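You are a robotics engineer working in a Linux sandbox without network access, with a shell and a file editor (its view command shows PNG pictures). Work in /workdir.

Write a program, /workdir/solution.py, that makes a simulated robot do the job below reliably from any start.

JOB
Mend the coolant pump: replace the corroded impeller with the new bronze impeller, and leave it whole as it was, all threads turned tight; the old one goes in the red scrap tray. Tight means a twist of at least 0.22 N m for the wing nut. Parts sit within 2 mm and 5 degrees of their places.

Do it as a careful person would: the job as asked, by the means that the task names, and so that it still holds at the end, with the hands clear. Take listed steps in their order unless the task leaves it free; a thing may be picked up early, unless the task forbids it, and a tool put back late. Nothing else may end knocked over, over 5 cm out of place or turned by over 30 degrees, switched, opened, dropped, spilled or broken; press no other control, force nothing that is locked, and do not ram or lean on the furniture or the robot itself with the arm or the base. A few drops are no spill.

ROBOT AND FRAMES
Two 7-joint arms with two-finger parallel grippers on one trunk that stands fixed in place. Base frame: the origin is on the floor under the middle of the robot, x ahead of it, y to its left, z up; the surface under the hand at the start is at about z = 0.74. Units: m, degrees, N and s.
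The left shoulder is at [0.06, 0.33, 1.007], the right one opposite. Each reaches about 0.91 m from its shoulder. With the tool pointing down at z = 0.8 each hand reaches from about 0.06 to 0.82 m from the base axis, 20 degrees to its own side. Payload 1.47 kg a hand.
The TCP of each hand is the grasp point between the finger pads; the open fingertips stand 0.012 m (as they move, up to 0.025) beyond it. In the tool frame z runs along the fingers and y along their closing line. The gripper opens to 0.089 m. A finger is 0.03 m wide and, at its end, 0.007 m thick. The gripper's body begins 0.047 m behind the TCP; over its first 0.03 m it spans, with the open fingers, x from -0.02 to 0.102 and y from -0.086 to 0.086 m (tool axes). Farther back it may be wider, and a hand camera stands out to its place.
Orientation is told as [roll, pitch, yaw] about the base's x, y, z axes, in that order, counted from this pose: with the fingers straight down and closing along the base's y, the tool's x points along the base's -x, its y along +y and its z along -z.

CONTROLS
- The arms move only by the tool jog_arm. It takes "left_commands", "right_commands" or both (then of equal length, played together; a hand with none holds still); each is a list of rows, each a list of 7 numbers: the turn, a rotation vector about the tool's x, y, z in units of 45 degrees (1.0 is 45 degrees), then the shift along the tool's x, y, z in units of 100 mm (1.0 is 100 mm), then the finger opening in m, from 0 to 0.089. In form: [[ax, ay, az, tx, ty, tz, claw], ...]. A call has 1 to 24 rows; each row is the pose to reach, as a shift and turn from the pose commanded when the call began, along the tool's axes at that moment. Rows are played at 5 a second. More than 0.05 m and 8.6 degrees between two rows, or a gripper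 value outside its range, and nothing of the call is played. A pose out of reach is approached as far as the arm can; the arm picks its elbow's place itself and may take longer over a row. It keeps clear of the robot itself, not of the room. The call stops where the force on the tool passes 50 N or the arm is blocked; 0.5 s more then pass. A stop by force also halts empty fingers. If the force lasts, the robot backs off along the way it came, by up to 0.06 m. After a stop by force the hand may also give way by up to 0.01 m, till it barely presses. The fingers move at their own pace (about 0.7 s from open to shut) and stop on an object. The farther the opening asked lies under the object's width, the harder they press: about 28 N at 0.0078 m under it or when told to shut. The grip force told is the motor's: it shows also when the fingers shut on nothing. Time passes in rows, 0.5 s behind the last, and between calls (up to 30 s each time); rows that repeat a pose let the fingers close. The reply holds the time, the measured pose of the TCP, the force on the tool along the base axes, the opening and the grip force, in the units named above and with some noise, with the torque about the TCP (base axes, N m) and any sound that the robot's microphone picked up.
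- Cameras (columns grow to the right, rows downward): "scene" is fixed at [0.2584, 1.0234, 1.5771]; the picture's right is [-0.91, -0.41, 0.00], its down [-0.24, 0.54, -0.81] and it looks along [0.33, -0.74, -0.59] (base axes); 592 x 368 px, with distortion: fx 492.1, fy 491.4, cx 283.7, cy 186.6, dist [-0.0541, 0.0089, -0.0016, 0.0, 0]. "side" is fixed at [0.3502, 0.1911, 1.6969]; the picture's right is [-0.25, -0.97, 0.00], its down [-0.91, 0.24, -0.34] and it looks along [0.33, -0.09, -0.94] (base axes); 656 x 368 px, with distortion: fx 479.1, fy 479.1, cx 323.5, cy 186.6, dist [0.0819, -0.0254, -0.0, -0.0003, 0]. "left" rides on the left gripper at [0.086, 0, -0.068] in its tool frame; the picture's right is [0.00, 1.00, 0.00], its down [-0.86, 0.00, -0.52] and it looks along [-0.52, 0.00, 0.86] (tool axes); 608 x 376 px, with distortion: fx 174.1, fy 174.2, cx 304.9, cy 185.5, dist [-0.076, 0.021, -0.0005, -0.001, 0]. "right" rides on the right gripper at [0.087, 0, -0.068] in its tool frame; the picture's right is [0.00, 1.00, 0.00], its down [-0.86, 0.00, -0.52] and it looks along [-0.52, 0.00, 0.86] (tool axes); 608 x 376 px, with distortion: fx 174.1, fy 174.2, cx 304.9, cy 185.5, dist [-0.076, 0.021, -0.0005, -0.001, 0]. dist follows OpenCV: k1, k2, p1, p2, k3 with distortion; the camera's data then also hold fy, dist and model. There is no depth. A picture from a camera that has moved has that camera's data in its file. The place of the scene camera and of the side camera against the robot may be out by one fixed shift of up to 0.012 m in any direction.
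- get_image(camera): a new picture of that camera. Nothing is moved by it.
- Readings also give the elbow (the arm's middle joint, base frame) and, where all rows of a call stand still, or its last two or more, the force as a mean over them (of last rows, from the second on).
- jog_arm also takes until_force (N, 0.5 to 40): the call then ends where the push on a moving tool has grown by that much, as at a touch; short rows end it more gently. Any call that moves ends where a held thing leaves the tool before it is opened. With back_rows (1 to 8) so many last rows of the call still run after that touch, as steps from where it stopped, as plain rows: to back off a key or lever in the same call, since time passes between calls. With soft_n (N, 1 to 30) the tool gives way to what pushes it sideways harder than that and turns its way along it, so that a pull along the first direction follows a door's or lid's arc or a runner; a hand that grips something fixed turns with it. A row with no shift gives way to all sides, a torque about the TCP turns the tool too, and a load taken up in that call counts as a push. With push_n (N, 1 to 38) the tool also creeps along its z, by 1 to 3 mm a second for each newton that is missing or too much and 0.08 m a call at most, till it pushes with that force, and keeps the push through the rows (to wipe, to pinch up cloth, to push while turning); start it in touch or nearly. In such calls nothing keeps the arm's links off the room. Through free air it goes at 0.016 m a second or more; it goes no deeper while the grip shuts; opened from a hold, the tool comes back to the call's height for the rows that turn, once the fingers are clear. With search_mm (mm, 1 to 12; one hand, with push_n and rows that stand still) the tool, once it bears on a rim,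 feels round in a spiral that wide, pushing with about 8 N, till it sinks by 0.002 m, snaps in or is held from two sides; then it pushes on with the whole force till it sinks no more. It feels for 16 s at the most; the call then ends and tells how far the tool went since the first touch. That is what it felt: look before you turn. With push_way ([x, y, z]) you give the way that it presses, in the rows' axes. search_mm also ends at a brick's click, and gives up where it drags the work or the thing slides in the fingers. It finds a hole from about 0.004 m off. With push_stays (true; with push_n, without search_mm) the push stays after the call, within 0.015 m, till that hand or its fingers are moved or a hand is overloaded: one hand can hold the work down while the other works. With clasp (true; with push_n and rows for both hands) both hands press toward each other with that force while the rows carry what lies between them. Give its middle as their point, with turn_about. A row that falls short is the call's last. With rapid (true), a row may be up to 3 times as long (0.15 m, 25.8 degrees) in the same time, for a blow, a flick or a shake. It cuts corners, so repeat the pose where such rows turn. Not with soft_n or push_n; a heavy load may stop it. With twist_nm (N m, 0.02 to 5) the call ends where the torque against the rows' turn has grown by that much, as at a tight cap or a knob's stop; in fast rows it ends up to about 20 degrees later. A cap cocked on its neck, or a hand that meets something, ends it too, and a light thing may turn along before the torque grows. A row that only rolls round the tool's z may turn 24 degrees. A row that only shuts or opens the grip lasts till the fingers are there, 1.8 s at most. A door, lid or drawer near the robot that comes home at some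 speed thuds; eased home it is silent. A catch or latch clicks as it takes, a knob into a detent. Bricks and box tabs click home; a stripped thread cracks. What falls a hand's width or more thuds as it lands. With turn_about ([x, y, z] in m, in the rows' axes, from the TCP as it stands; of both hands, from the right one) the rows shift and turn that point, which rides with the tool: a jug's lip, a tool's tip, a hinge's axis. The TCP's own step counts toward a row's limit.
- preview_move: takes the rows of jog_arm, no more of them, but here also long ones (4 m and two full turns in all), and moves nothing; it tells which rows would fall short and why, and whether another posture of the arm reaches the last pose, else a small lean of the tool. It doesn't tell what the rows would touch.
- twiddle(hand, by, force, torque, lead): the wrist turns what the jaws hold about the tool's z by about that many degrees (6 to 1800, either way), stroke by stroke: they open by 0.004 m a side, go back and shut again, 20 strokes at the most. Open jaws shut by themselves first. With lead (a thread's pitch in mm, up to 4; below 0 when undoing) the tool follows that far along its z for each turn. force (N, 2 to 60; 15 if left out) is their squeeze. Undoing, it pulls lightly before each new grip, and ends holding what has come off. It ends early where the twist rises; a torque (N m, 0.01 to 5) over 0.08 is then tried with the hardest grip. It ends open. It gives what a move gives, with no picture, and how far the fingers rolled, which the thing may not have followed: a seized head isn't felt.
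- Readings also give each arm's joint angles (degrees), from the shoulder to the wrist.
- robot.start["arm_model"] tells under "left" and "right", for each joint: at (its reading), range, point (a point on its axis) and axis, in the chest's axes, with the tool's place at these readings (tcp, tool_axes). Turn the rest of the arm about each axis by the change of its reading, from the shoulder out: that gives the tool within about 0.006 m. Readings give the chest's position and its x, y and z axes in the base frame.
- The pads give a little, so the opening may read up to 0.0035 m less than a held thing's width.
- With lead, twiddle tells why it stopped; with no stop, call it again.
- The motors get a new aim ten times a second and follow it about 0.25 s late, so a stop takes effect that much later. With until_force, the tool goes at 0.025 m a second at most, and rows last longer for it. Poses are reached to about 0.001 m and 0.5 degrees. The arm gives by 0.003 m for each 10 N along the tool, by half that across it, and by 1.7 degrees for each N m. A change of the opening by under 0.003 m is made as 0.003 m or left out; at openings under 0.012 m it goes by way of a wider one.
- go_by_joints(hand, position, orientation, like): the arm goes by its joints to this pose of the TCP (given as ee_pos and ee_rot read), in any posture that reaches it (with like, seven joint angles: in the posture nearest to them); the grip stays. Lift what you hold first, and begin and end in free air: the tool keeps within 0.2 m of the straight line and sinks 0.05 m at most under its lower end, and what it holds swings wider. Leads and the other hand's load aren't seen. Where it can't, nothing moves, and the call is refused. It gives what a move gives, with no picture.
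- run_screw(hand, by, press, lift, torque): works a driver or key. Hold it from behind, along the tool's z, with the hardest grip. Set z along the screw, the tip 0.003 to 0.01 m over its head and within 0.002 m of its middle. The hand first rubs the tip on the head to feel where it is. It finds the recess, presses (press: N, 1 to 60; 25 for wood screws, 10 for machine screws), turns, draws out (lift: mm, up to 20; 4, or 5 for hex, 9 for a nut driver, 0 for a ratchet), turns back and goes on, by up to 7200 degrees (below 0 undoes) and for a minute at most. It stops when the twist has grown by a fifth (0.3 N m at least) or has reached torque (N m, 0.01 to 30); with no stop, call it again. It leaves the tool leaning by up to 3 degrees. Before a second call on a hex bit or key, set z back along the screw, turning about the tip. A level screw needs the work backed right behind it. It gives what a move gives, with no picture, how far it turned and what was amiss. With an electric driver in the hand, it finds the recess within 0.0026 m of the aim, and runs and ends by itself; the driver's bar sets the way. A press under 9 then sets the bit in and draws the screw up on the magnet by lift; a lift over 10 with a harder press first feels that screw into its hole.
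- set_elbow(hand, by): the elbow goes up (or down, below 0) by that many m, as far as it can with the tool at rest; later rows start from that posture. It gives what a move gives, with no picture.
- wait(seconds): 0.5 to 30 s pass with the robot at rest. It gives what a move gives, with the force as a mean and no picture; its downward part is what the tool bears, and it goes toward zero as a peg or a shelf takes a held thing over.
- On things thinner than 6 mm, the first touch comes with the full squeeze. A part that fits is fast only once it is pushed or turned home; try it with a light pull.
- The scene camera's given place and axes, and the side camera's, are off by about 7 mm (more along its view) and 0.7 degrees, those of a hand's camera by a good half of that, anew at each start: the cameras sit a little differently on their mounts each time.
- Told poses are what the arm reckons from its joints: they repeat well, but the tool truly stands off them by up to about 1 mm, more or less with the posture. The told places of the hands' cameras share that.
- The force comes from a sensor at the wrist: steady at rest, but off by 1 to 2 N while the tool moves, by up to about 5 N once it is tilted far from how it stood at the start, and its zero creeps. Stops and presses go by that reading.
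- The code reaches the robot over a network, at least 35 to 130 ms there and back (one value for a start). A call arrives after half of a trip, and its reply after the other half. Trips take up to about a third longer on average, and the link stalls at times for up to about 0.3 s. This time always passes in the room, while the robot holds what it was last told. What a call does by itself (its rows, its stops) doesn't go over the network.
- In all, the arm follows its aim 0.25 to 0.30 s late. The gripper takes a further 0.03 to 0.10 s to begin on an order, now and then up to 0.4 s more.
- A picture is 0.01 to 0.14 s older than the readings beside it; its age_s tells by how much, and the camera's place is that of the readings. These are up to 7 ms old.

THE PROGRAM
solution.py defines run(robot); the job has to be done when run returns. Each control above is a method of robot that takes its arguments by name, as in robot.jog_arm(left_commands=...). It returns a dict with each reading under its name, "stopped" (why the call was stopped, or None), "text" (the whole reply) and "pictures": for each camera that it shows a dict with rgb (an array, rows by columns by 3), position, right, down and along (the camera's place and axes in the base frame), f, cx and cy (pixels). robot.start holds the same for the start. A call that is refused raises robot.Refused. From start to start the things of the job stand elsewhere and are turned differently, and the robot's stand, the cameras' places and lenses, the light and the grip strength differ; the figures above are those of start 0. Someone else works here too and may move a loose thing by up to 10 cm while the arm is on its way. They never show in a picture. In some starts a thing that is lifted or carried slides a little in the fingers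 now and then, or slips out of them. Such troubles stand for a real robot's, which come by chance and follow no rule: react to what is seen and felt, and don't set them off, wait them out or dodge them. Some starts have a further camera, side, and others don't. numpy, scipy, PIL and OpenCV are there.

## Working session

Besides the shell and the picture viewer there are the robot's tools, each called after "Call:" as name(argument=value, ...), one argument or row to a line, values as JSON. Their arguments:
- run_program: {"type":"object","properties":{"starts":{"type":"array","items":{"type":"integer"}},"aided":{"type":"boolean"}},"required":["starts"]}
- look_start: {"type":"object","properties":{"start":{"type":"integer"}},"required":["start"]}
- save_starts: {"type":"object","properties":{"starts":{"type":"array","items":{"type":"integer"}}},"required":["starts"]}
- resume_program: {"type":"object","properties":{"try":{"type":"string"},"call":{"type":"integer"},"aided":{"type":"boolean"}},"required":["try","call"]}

Start 0 reads:
t: 0.0
left_ee_pos: [0.4017, 0.2318, 1.0824]
left_ee_rot: [0.1, -0.2, 0.1]
left_force: [0.0, 0.0, 0.0]
left_ft_torque: [0.0, 0.0, 0.0]
left_opening: 0.0887
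left_gripper_force: 0.0
left_joint angles: [83.5, -41.1, -46.0, 119.5, -28.4, 91.5, -135.2]
left_elbow: [0.079, 0.498, 1.2521]
right_ee_pos: [0.3795, -0.0954, 1.1111]
right_ee_rot: [0.0, 0.0, 0.0]
right_force: [0.0, 0.0, 0.0]
right_ft_torque: [0.0, 0.0, 0.0]
right_opening: 0.0887
right_gripper_force: 0.0
right_joint angles: [46.9, -15.5, -8.8, 109.1, -2.4, 86.2, -141.5]
right_elbow: [0.0469, -0.356, 1.303]
chest position: [0.0, 0.0001, 1.0068]
chest axes: [[1.0, 0.0, 0.0], [0.0, 1.0, 0.0], [0.0, 0.0, 1.0]]
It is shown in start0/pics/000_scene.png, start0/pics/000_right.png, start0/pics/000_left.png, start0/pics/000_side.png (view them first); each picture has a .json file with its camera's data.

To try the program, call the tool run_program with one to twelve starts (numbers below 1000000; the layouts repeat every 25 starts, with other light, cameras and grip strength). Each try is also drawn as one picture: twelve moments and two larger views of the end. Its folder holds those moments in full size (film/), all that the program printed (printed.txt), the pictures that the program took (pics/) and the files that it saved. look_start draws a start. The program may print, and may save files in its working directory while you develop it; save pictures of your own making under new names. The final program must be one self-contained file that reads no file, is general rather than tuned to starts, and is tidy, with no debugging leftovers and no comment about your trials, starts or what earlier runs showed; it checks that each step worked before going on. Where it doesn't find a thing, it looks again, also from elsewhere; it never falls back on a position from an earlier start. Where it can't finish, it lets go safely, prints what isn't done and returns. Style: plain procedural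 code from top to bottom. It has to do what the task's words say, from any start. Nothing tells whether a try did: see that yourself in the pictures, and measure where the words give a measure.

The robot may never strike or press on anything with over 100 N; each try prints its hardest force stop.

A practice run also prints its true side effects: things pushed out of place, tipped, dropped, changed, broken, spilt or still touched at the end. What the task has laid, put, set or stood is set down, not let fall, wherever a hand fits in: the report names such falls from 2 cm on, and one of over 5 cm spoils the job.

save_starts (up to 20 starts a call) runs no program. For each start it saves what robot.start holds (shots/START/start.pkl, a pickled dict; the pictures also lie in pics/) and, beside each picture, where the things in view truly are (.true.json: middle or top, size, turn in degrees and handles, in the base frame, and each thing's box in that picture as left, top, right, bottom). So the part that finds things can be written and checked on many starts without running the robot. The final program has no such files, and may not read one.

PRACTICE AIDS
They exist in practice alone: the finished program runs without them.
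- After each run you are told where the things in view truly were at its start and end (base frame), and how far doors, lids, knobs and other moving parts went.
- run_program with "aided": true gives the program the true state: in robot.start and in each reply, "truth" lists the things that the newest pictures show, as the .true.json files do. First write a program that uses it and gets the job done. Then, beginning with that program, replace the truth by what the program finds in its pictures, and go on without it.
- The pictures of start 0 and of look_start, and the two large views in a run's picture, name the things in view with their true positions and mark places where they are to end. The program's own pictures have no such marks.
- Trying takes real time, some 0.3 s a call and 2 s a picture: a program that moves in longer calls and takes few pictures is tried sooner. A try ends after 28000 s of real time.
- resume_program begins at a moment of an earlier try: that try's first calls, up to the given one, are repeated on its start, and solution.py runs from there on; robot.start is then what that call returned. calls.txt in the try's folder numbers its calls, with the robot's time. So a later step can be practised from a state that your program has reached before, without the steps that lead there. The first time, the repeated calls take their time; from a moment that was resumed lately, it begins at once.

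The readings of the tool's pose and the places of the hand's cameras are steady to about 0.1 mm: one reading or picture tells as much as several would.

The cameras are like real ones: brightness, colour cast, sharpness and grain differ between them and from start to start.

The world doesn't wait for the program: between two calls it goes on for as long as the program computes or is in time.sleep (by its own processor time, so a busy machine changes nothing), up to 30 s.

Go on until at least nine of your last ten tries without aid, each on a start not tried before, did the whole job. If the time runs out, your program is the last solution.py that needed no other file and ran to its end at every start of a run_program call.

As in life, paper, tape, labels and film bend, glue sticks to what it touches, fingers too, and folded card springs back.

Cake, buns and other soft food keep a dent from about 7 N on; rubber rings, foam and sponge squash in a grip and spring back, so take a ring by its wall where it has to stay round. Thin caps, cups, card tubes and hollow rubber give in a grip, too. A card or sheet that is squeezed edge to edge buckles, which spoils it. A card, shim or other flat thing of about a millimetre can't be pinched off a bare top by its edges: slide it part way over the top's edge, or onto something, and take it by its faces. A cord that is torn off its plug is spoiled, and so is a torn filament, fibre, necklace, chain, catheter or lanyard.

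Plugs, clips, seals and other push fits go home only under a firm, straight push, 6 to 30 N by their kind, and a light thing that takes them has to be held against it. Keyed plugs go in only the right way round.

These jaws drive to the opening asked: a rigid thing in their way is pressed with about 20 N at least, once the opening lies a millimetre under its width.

```bash
cd /workdir; ls -laR . | head -50; nproc; free -g; python3 -c "import numpy, scipy, cv2, PIL, sys; print(sys.version, numpy.__version__, scipy.__version__, cv2.__version__, PIL.__version__)"; pip list 2>/dev/null
```

```text
.:
total 16
drwxr-xr-x  4 agent agent 4096 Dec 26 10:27 .
drwxr-xr-x 22 root  root  4096 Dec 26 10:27 ..
drwxr-xr-x  2 agent agent 4096 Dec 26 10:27 pics
drwxr-xr-x  3 agent agent 4096 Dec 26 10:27 start0

./pics:
total 8
drwxr-xr-x 2 agent agent 4096 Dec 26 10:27 .
drwxr-xr-x 4 agent agent 4096 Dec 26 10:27 ..

./start0:
total 12
drwxr-xr-x 3 agent agent 4096 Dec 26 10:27 .
drwxr-xr-x 4 agent agent 4096 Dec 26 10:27 ..
drwxr-xr-x 2 agent agent 4096 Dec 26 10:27 pics

./start0/pics:
total 1296
drwxr-xr-x 2 agent agent   4096 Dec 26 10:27 .
drwxr-xr-x 3 agent agent   4096 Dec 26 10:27 ..
-rw-r--r-- 1 agent agent    272 Jan  1  1970 000_left.json
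-rw-r--r-- 1 agent agent 324694 Jan  1  1970 000_left.png
-rw-r--r-- 1 agent agent    275 Jan  1  1970 000_right.json
-rw-r--r-- 1 agent agent 277084 Jan  1  1970 000_right.png
-rw-r--r-- 1 agent agent    274 Jan  1  1970 000_scene.json
-rw-r--r-- 1 agent agent 322004 Jan  1  1970 000_scene.png
-rw-r--r-- 1 agent agent    276 Jan  1  1970 000_side.json
-rw-r--r-- 1 agent agent 368694 Jan  1  1970 000_side.png
2
               total        used        free      shared  buff/cache   available
Mem:               3           0           3           0           0           3
Swap:              0           0           0
3.13.15 (main, Aug  5 2026, 12:25:43) [GCC 15.3.0] 2.3.5 1.16.1 4.12.0 12.3.0
```

View /workdir/start0/pics/000_scene.png

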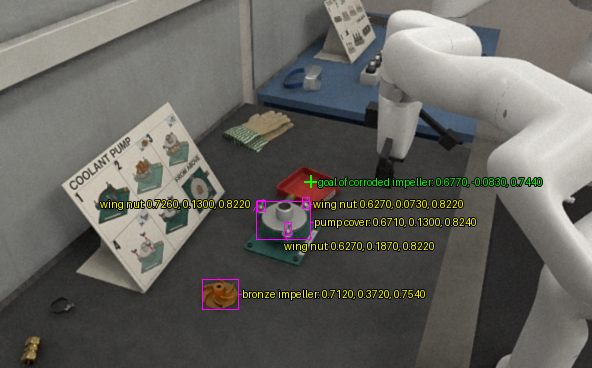

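View /workdir/start0/pics/000_side.png

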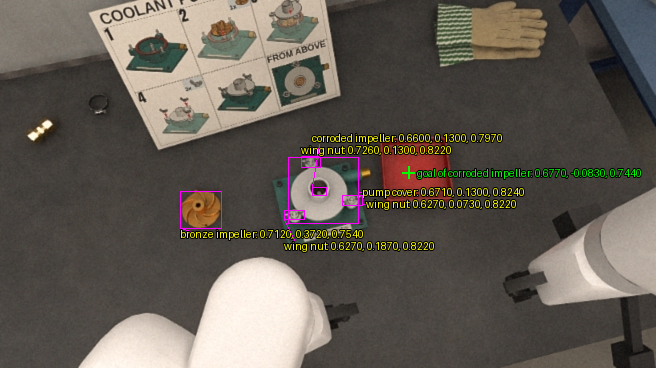

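View /workdir/start0/pics/000_left.png

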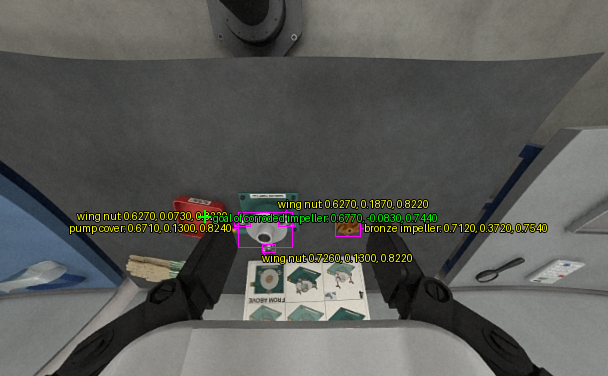

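View /workdir/start0/pics/000_right.png

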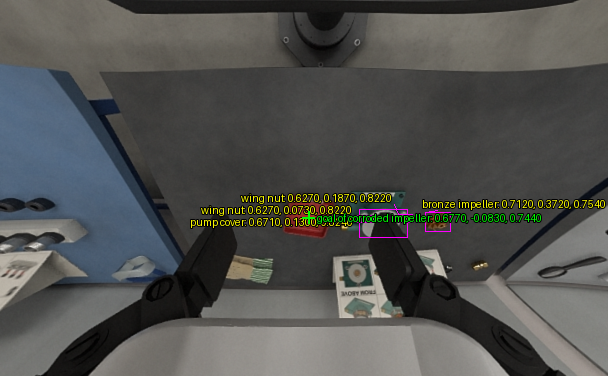

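Call:
save_starts(
  starts=[0,1,2,3,4,5,6,7,8,9,10,11,12,13,14,15,16,17,18,19],
)

```text
shots/0: start.pkl, pics/000_scene.true.json, pics/000_right.true.json, pics/000_left.true.json, pics/000_side.true.json
shots/1: start.pkl, pics/000_scene.true.json, pics/000_right.true.json, pics/000_left.true.json, pics/000_side.true.json
shots/2: start.pkl, pics/000_scene.true.json, pics/000_right.true.json, pics/000_left.true.json, pics/000_side.true.json
shots/3: start.pkl, pics/000_scene.true.json, pics/000_right.true.json, pics/000_left.true.json, pics/000_side.true.json
shots/4: start.pkl, pics/000_scene.true.json, pics/000_right.true.json, pics/000_left.true.json, pics/000_side.true.json
shots/5: start.pkl, pics/000_scene.true.json, pics/000_right.true.json, pics/000_left.true.json, pics/000_side.true.json
shots/6: start.pkl, pics/000_scene.true.json, pics/000_right.true.json, pics/000_left.true.json, pics/000_side.true.json
shots/7: start.pkl, pics/000_scene.true.json, pics/000_right.true.json, pics/000_left.true.json, pics/000_side.true.json
shots/8: start.pkl, pics/000_scene.true.json, pics/000_right.true.json, pics/000_left.true.json, pics/000_side.true.json
shots/9: start.pkl, pics/000_scene.true.json, pics/000_right.true.json, pics/000_left.true.json, pics/000_side.true.json
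shots/10: start.pkl, pics/000_scene.true.json, pics/000_right.true.json, pics/000_left.true.json, pics/000_side.true.json
shots/11: start.pkl, pics/000_scene.true.json, pics/000_right.true.json, pics/000_left.true.json, pics/000_side.true.json
shots/12: start.pkl, pics/000_scene.true.json, pics/000_right.true.json, pics/000_left.true.json, pics/000_side.true.json
shots/13: start.pkl, pics/000_scene.true.json, pics/000_right.true.json, pics/000_left.true.json, pics/000_side.true.json
shots/14: start.pkl, pics/000_scene.true.json, pics/000_right.true.json, pics/000_left.true.json, pics/000_side.true.json
shots/15: start.pkl, pics/000_scene.true.json, pics/000_right.true.json, pics/000_left.true.json, pics/000_side.true.json
shots/16: start.pkl, pics/000_scene.true.json, pics/000_right.true.json, pics/000_left.true.json, pics/000_side.true.json
shots/17: start.pkl, pics/000_scene.true.json, pics/000_right.true.json, pics/000_left.true.json, pics/000_side.true.json
shots/18: start.pkl, pics/000_scene.true.json, pics/000_right.true.json, pics/000_left.true.json, pics/000_side.true.json
shots/19: start.pkl, pics/000_scene.true.json, pics/000_right.true.json, pics/000_left.true.json, pics/000_side.true.json
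```

```bash
cd /workdir; cat start0/pics/*.json; ls -R shots | head -40
```

```text
{"position": [0.3152, 0.2314, 1.1506], "right": [-0.0014, 1.0, 0.0012], "down": [0.8542, 0.0005, 0.5199], "along": [0.5199, 0.0018, -0.8542], "f": 174.1, "cx": 304.9, "cy": 185.5, "fy": 174.2, "dist": [-0.076, 0.021, -0.0005, -0.001, 0], "model": "radial", "age_s": 0.041}{"position": [0.2925, -0.0948, 1.1786], "right": [0.0005, 1.0, -0.0002], "down": [0.8553, -0.0004, 0.5182], "along": [0.5182, -0.0005, -0.8553], "f": 174.1, "cx": 304.9, "cy": 185.5, "fy": 174.2, "dist": [-0.076, 0.021, -0.0005, -0.001, 0], "model": "radial", "age_s": 0.028}{"position": [0.2584, 1.0234, 1.5771], "right": [-0.911, -0.4124, 0.0], "down": [-0.2422, 0.5351, -0.8093], "along": [0.3338, -0.7373, -0.5874], "f": 492.1, "cx": 283.7, "cy": 186.6, "fy": 491.4, "dist": [-0.0541, 0.0089, -0.0016, 0.0, 0], "model": "radial", "age_s": 0.097}{"position": [0.3502, 0.1911, 1.6969], "right": [-0.2519, -0.9678, 0.0], "down": [-0.9092, 0.2366, -0.3427], "along": [0.3316, -0.0863, -0.9395], "f": 479.1, "cx": 323.5, "cy": 186.6, "fy": 479.1, "dist": [0.0819, -0.0254, -0.0, -0.0003, 0], "model": "radial", "age_s": 0.065}shots:
0
1
10
11
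12
13
14
15
16
17
18
19
2
3
4
5
6
7
8
9

shots/0:
pics
start.pkl

shots/0/pics:
000_left.json
000_left.png
000_left.true.json
000_right.json
000_right.png
000_right.true.json
000_scene.json
000_scene.png
000_scene.true.json
000_side.json
000_side.png
000_side.true.json
```

Call:
save_starts(
  starts=[20,21,22,23,24,25,26,27,28,29,30,31,32,33,34,35,36,37,38,39],
)

```text
shots/20: start.pkl, pics/000_scene.true.json, pics/000_right.true.json, pics/000_left.true.json, pics/000_side.true.json
shots/21: start.pkl, pics/000_scene.true.json, pics/000_right.true.json, pics/000_left.true.json, pics/000_side.true.json
shots/22: start.pkl, pics/000_scene.true.json, pics/000_right.true.json, pics/000_left.true.json, pics/000_side.true.json
shots/23: start.pkl, pics/000_scene.true.json, pics/000_right.true.json, pics/000_left.true.json, pics/000_side.true.json
shots/24: start.pkl, pics/000_scene.true.json, pics/000_right.true.json, pics/000_left.true.json, pics/000_side.true.json
shots/25: start.pkl, pics/000_scene.true.json, pics/000_right.true.json, pics/000_left.true.json, pics/000_side.true.json
shots/26: start.pkl, pics/000_scene.true.json, pics/000_right.true.json, pics/000_left.true.json, pics/000_side.true.json
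shots/27: start.pkl, pics/000_scene.true.json, pics/000_right.true.json, pics/000_left.true.json, pics/000_side.true.json
shots/28: start.pkl, pics/000_scene.true.json, pics/000_right.true.json, pics/000_left.true.json, pics/000_side.true.json
shots/29: start.pkl, pics/000_scene.true.json, pics/000_right.true.json, pics/000_left.true.json, pics/000_side.true.json
shots/30: start.pkl, pics/000_scene.true.json, pics/000_right.true.json, pics/000_left.true.json, pics/000_side.true.json
shots/31: start.pkl, pics/000_scene.true.json, pics/000_right.true.json, pics/000_left.true.json, pics/000_side.true.json
shots/32: start.pkl, pics/000_scene.true.json, pics/000_right.true.json, pics/000_left.true.json, pics/000_side.true.json
shots/33: start.pkl, pics/000_scene.true.json, pics/000_right.true.json, pics/000_left.true.json, pics/000_side.true.json
shots/34: start.pkl, pics/000_scene.true.json, pics/000_right.true.json, pics/000_left.true.json, pics/000_side.true.json
shots/35: start.pkl, pics/000_scene.true.json, pics/000_right.true.json, pics/000_left.true.json, pics/000_side.true.json
shots/36: start.pkl, pics/000_scene.true.json, pics/000_right.true.json, pics/000_left.true.json, pics/000_side.true.json
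shots/37: start.pkl, pics/000_scene.true.json, pics/000_right.true.json, pics/000_left.true.json, pics/000_side.true.json
shots/38: start.pkl, pics/000_scene.true.json, pics/000_right.true.json, pics/000_left.true.json, pics/000_side.true.json
shots/39: start.pkl, pics/000_scene.true.json, pics/000_right.true.json, pics/000_left.true.json, pics/000_side.true.json
```

```bash
cd /workdir; cat shots/0/pics/000_side.true.json; echo; cat shots/0/pics/000_left.true.json; echo; python3 -c "
import pickle
d=pickle.load(open('shots/0/start.pkl','rb'))
for k,v in d.items():
    if k=='pictures':
        for c,p in v.items(): print(c,{a:(b if a!='rgb' else b.shape) for a,b in p.items()})
    else: print(k,':',v)
"
```

```text
{"time_s": 0.0, "things": [{"name": "bronze impeller", "centre": [0.712, 0.372, 0.754], "size": [0.08, 0.08, 0.029], "yaw": -107.0, "tilt": 0, "foot_top_z": [0.74, 0.769], "box": [180, 191, 221, 228]}, {"name": "pump cover", "centre": [0.671, 0.13, 0.824], "size": [0.14, 0.135, 0.04], "yaw": -90.0, "tilt": 0, "foot_top_z": [0.804, 0.844], "box": [288, 157, 358, 223]}, {"name": "wing nut", "centre": [0.726, 0.13, 0.822], "size": [0.039, 0.016, 0.02], "yaw": -90.0, "tilt": 0, "foot_top_z": [0.812, 0.832], "box": [301, 156, 320, 167]}, {"name": "wing nut", "centre": [0.627, 0.187, 0.822], "size": [0.039, 0.016, 0.02], "yaw": -90.0, "tilt": 0, "foot_top_z": [0.812, 0.832], "box": [284, 210, 304, 219]}, {"name": "wing nut", "centre": [0.627, 0.073, 0.822], "size": [0.039, 0.016, 0.02], "yaw": -90.0, "tilt": 0, "foot_top_z": [0.812, 0.832], "box": [342, 195, 362, 205]}, {"name": "corroded impeller", "centre": [0.66, 0.13, 0.797], "size": [0.08, 0.08, 0.029], "yaw": -90.0, "tilt": 0, "foot_top_z": [0.783, 0.812], "box": [312, 187, 326, 195]}, {"name": "scrap", "top":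 [0.677, -0.083, 0.744], "size": [0.134, 0.134], "yaw": -102.0}]}
{"time_s": 0.0, "things": [{"name": "bronze impeller", "centre": [0.712, 0.372, 0.754], "size": [0.08, 0.08, 0.029], "yaw": -107.0, "tilt": 0, "foot_top_z": [0.74, 0.769], "box": [335, 215, 360, 236]}, {"name": "pump cover", "centre": [0.671, 0.13, 0.824], "size": [0.14, 0.135, 0.04], "yaw": -90.0, "tilt": 0, "foot_top_z": [0.804, 0.844], "box": [238, 212, 292, 247]}, {"name": "wing nut", "centre": [0.726, 0.13, 0.822], "size": [0.039, 0.016, 0.02], "yaw": -90.0, "tilt": 0, "foot_top_z": [0.812, 0.832], "box": [262, 244, 275, 252]}, {"name": "wing nut", "centre": [0.627, 0.187, 0.822], "size": [0.039, 0.016, 0.02], "yaw": -90.0, "tilt": 0, "foot_top_z": [0.812, 0.832], "box": [278, 219, 295, 226]}, {"name": "wing nut", "centre": [0.627, 0.073, 0.822], "size": [0.039, 0.016, 0.02], "yaw": -90.0, "tilt": 0, "foot_top_z": [0.812, 0.832], "box": [234, 218, 250, 226]}, {"name": "corroded impeller", "centre": [0.66, 0.13, 0.797], "size": [0.08, 0.08, 0.029], "yaw": -90.0, "tilt": 0, "foot_top_z": [0.783, 0.812]}, {"name": "scrap", "top": [0.677, -0.083, 0.744], "size": [0.134, 0.134], "yaw": -102.0}]}
stopped : None
text : t: 0.0
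left_ee_pos: [0.4017, 0.2318, 1.0824]
left_ee_rot: [0.1, -0.2, 0.1]
left_force: [0.0, 0.0, 0.0]
left_ft_torque: [0.0, 0.0, 0.0]
left_opening: 0.0887
left_gripper_force: 0.0
left_joint angles: [83.5, -41.1, -46.0, 119.5, -28.4, 91.5, -135.2]
left_elbow: [0.079, 0.498, 1.2521]
right_ee_pos: [0.3795, -0.0954, 1.1111]
right_ee_rot: [0.0, 0.0, 0.0]
right_force: [0.0, 0.0, 0.0]
right_ft_torque: [0.0, 0.0, 0.0]
right_opening: 0.0887
right_gripper_force: 0.0
right_joint angles: [46.9, -15.5, -8.8, 109.1, -2.4, 86.2, -141.5]
right_elbow: [0.0469, -0.356, 1.303]
chest position: [0.0, 0.0001, 1.0068]
chest axes: [[1.0, 0.0, 0.0], [0.0, 1.0, 0.0], [0.0, 0.0, 1.0]]
t : 0.0
left_ee_pos : [0.4017, 0.2318, 1.0824]
left_ee_rot : [0.1, -0.2, 0.1]
left_force : [0.0, 0.0, 0.0]
left_ft_torque : [0.0, 0.0, 0.0]
left_opening : 0.0887
left_gripper_force : 0.0
left_joint angles : [83.5, -41.1, -46.0, 119.5, -28.4, 91.5, -135.2]
left_elbow : [0.079, 0.498, 1.2521]
right_ee_pos : [0.3795, -0.0954, 1.1111]
right_ee_rot : [0.0, 0.0, 0.0]
right_force : [0.0, 0.0, 0.0]
right_ft_torque : [0.0, 0.0, 0.0]
right_opening : 0.0887
right_gripper_force : 0.0
right_joint angles : [46.9, -15.5, -8.8, 109.1, -2.4, 86.2, -141.5]
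right_elbow : [0.0469, -0.356, 1.303]
chest position : [0.0, 0.0001, 1.0068]
chest axes : [[1.0, 0.0, 0.0], [0.0, 1.0, 0.0], [0.0, 0.0, 1.0]]
scene {'position': array([0.2584, 1.0234, 1.5771]), 'right': array([-0.911 , -0.4124,  0.    ]), 'down': array([-0.2422,  0.5351, -0.8093]), 'along': array([ 0.3338, -0.7373, -0.5874]), 'f': 492.1, 'cx': 283.7, 'cy': 186.6, 'fy': 491.4, 'dist': array([-0.0541,  0.0089, -0.0016,  0.    ,  0.    ]), 'model': 'radial', 'age_s': 0.097, 'rgb': (368, 592, 3)}
right {'position': array([ 0.2925, -0.0948,  1.1786]), 'right': array([ 5.e-04,  1.e+00, -2.e-04]), 'down': array([ 8.553e-01, -4.000e-04,  5.182e-01]), 'along': array([ 5.182e-01, -5.000e-04, -8.553e-01]), 'f': 174.1, 'cx': 304.9, 'cy': 185.5, 'fy': 174.2, 'dist': array([-0.076 ,  0.021 , -0.0005, -0.001 ,  0.    ]), 'model': 'radial', 'age_s': 0.028, 'rgb': (376, 608, 3)}
left {'position': array([0.3152, 0.2314, 1.1506]), 'right': array([-0.0014,  1.    ,  0.0012]), 'down': array([8.542e-01, 5.000e-04, 5.199e-01]), 'along': array([ 0.5199,  0.0018, -0.8542]), 'f': 174.1, 'cx': 304.9, 'cy': 185.5, 'fy': 174.2, 'dist': array([-0.076 ,  0.021 , -0.0005, -0.001 ,  0.    ]), 'model': 'radial', 'age_s': 0.041, 'rgb': (376, 608, 3)}
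side {'position': array([0.3502, 0.1911, 1.6969]), 'right': array([-0.2519, -0.9678,  0.    ]), 'down': array([-0.9092,  0.2366, -0.3427]), 'along': array([ 0.3316, -0.0863, -0.9395]), 'f': 479.1, 'cx': 323.5, 'cy': 186.6, 'fy': 479.1, 'dist': array([ 0.0819, -0.0254, -0.    , -0.0003,  0.    ]), 'model': 'radial', 'age_s': 0.065, 'rgb': (368, 656, 3)}
arm_model : {'left': {'at': [83.55, -41.13, -46.04, 119.47, -28.44, 91.5, -135.16], 'range': [[-175.0, 175.0], [-116.0, 118.0], [-175.0, 175.0], [-3.0, 181.0], [-175.0, 175.0], [-95.0, 178.0], [-175.0, 175.0]], 'point': [[0.06, 0.33, 0.0], [0.06, 0.33, 0.0], [0.0383, 0.5215, 0.2207], [0.079, 0.4985, 0.2447], [0.3467, 0.2849, 0.3222], [0.3467, 0.2849, 0.3222], [0.401, 0.2316, 0.2252]], 'axis': [[0.0, 0.0, -1.0], [0.9937, 0.1124, 0.0], [0.0739, -0.6537, -0.7532], [0.6289, 0.6167, -0.4735], [-0.7102, 0.7035, -0.0271], [0.7037, 0.7105, 0.0029], [-0.0027, -0.0014, 1.0]], 'slides': [False, False, False, False, False, False, False], 'tcp': [0.4014, 0.2318, 0.0754], 'tool_axes': [[-1.0, -0.002, -0.0027], [-0.002, 1.0, 0.0013], [0.0027, 0.0014, -1.0]]}, 'right': {'at': [46.88, -15.47, -8.84, 109.07, -2.36, 86.2, -141.49], 'range': [[-175.0, 175.0], [-116.0, 118.0], [-175.0, 175.0], [-3.0, 181.0], [-175.0, 175.0], [-95.0, 178.0], [-175.0, 175.0]], 'point': [[0.06, -0.33, 0.0], [0.06, -0.33, 0.0], [0.0066, -0.3871, 0.2824], [0.0466, -0.3561, 0.2962], [0.32, -0.1426, 0.351], [0.32, -0.1426, 0.351], [0.3796, -0.0953, 0.254]], 'axis': [[0.0, 0.0, 1.0], [-0.7299, 0.6835, 0.0], [-0.1824, -0.1947, 0.9638], [-0.62, 0.7836, 0.041], [0.7808, 0.6213, -0.0658], [-0.6226, 0.7825, -0.0002], [0.0004, 0.0001, -1.0]], 'slides': [False, False, False, False, False, False, False], 'tcp': [0.3796, -0.0953, 0.1042], 'tool_axes': [[-1.0, -0.0001, -0.0004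], [-0.0001, 1.0, 0.0001], [0.0004, 0.0001, -1.0]]}}
```

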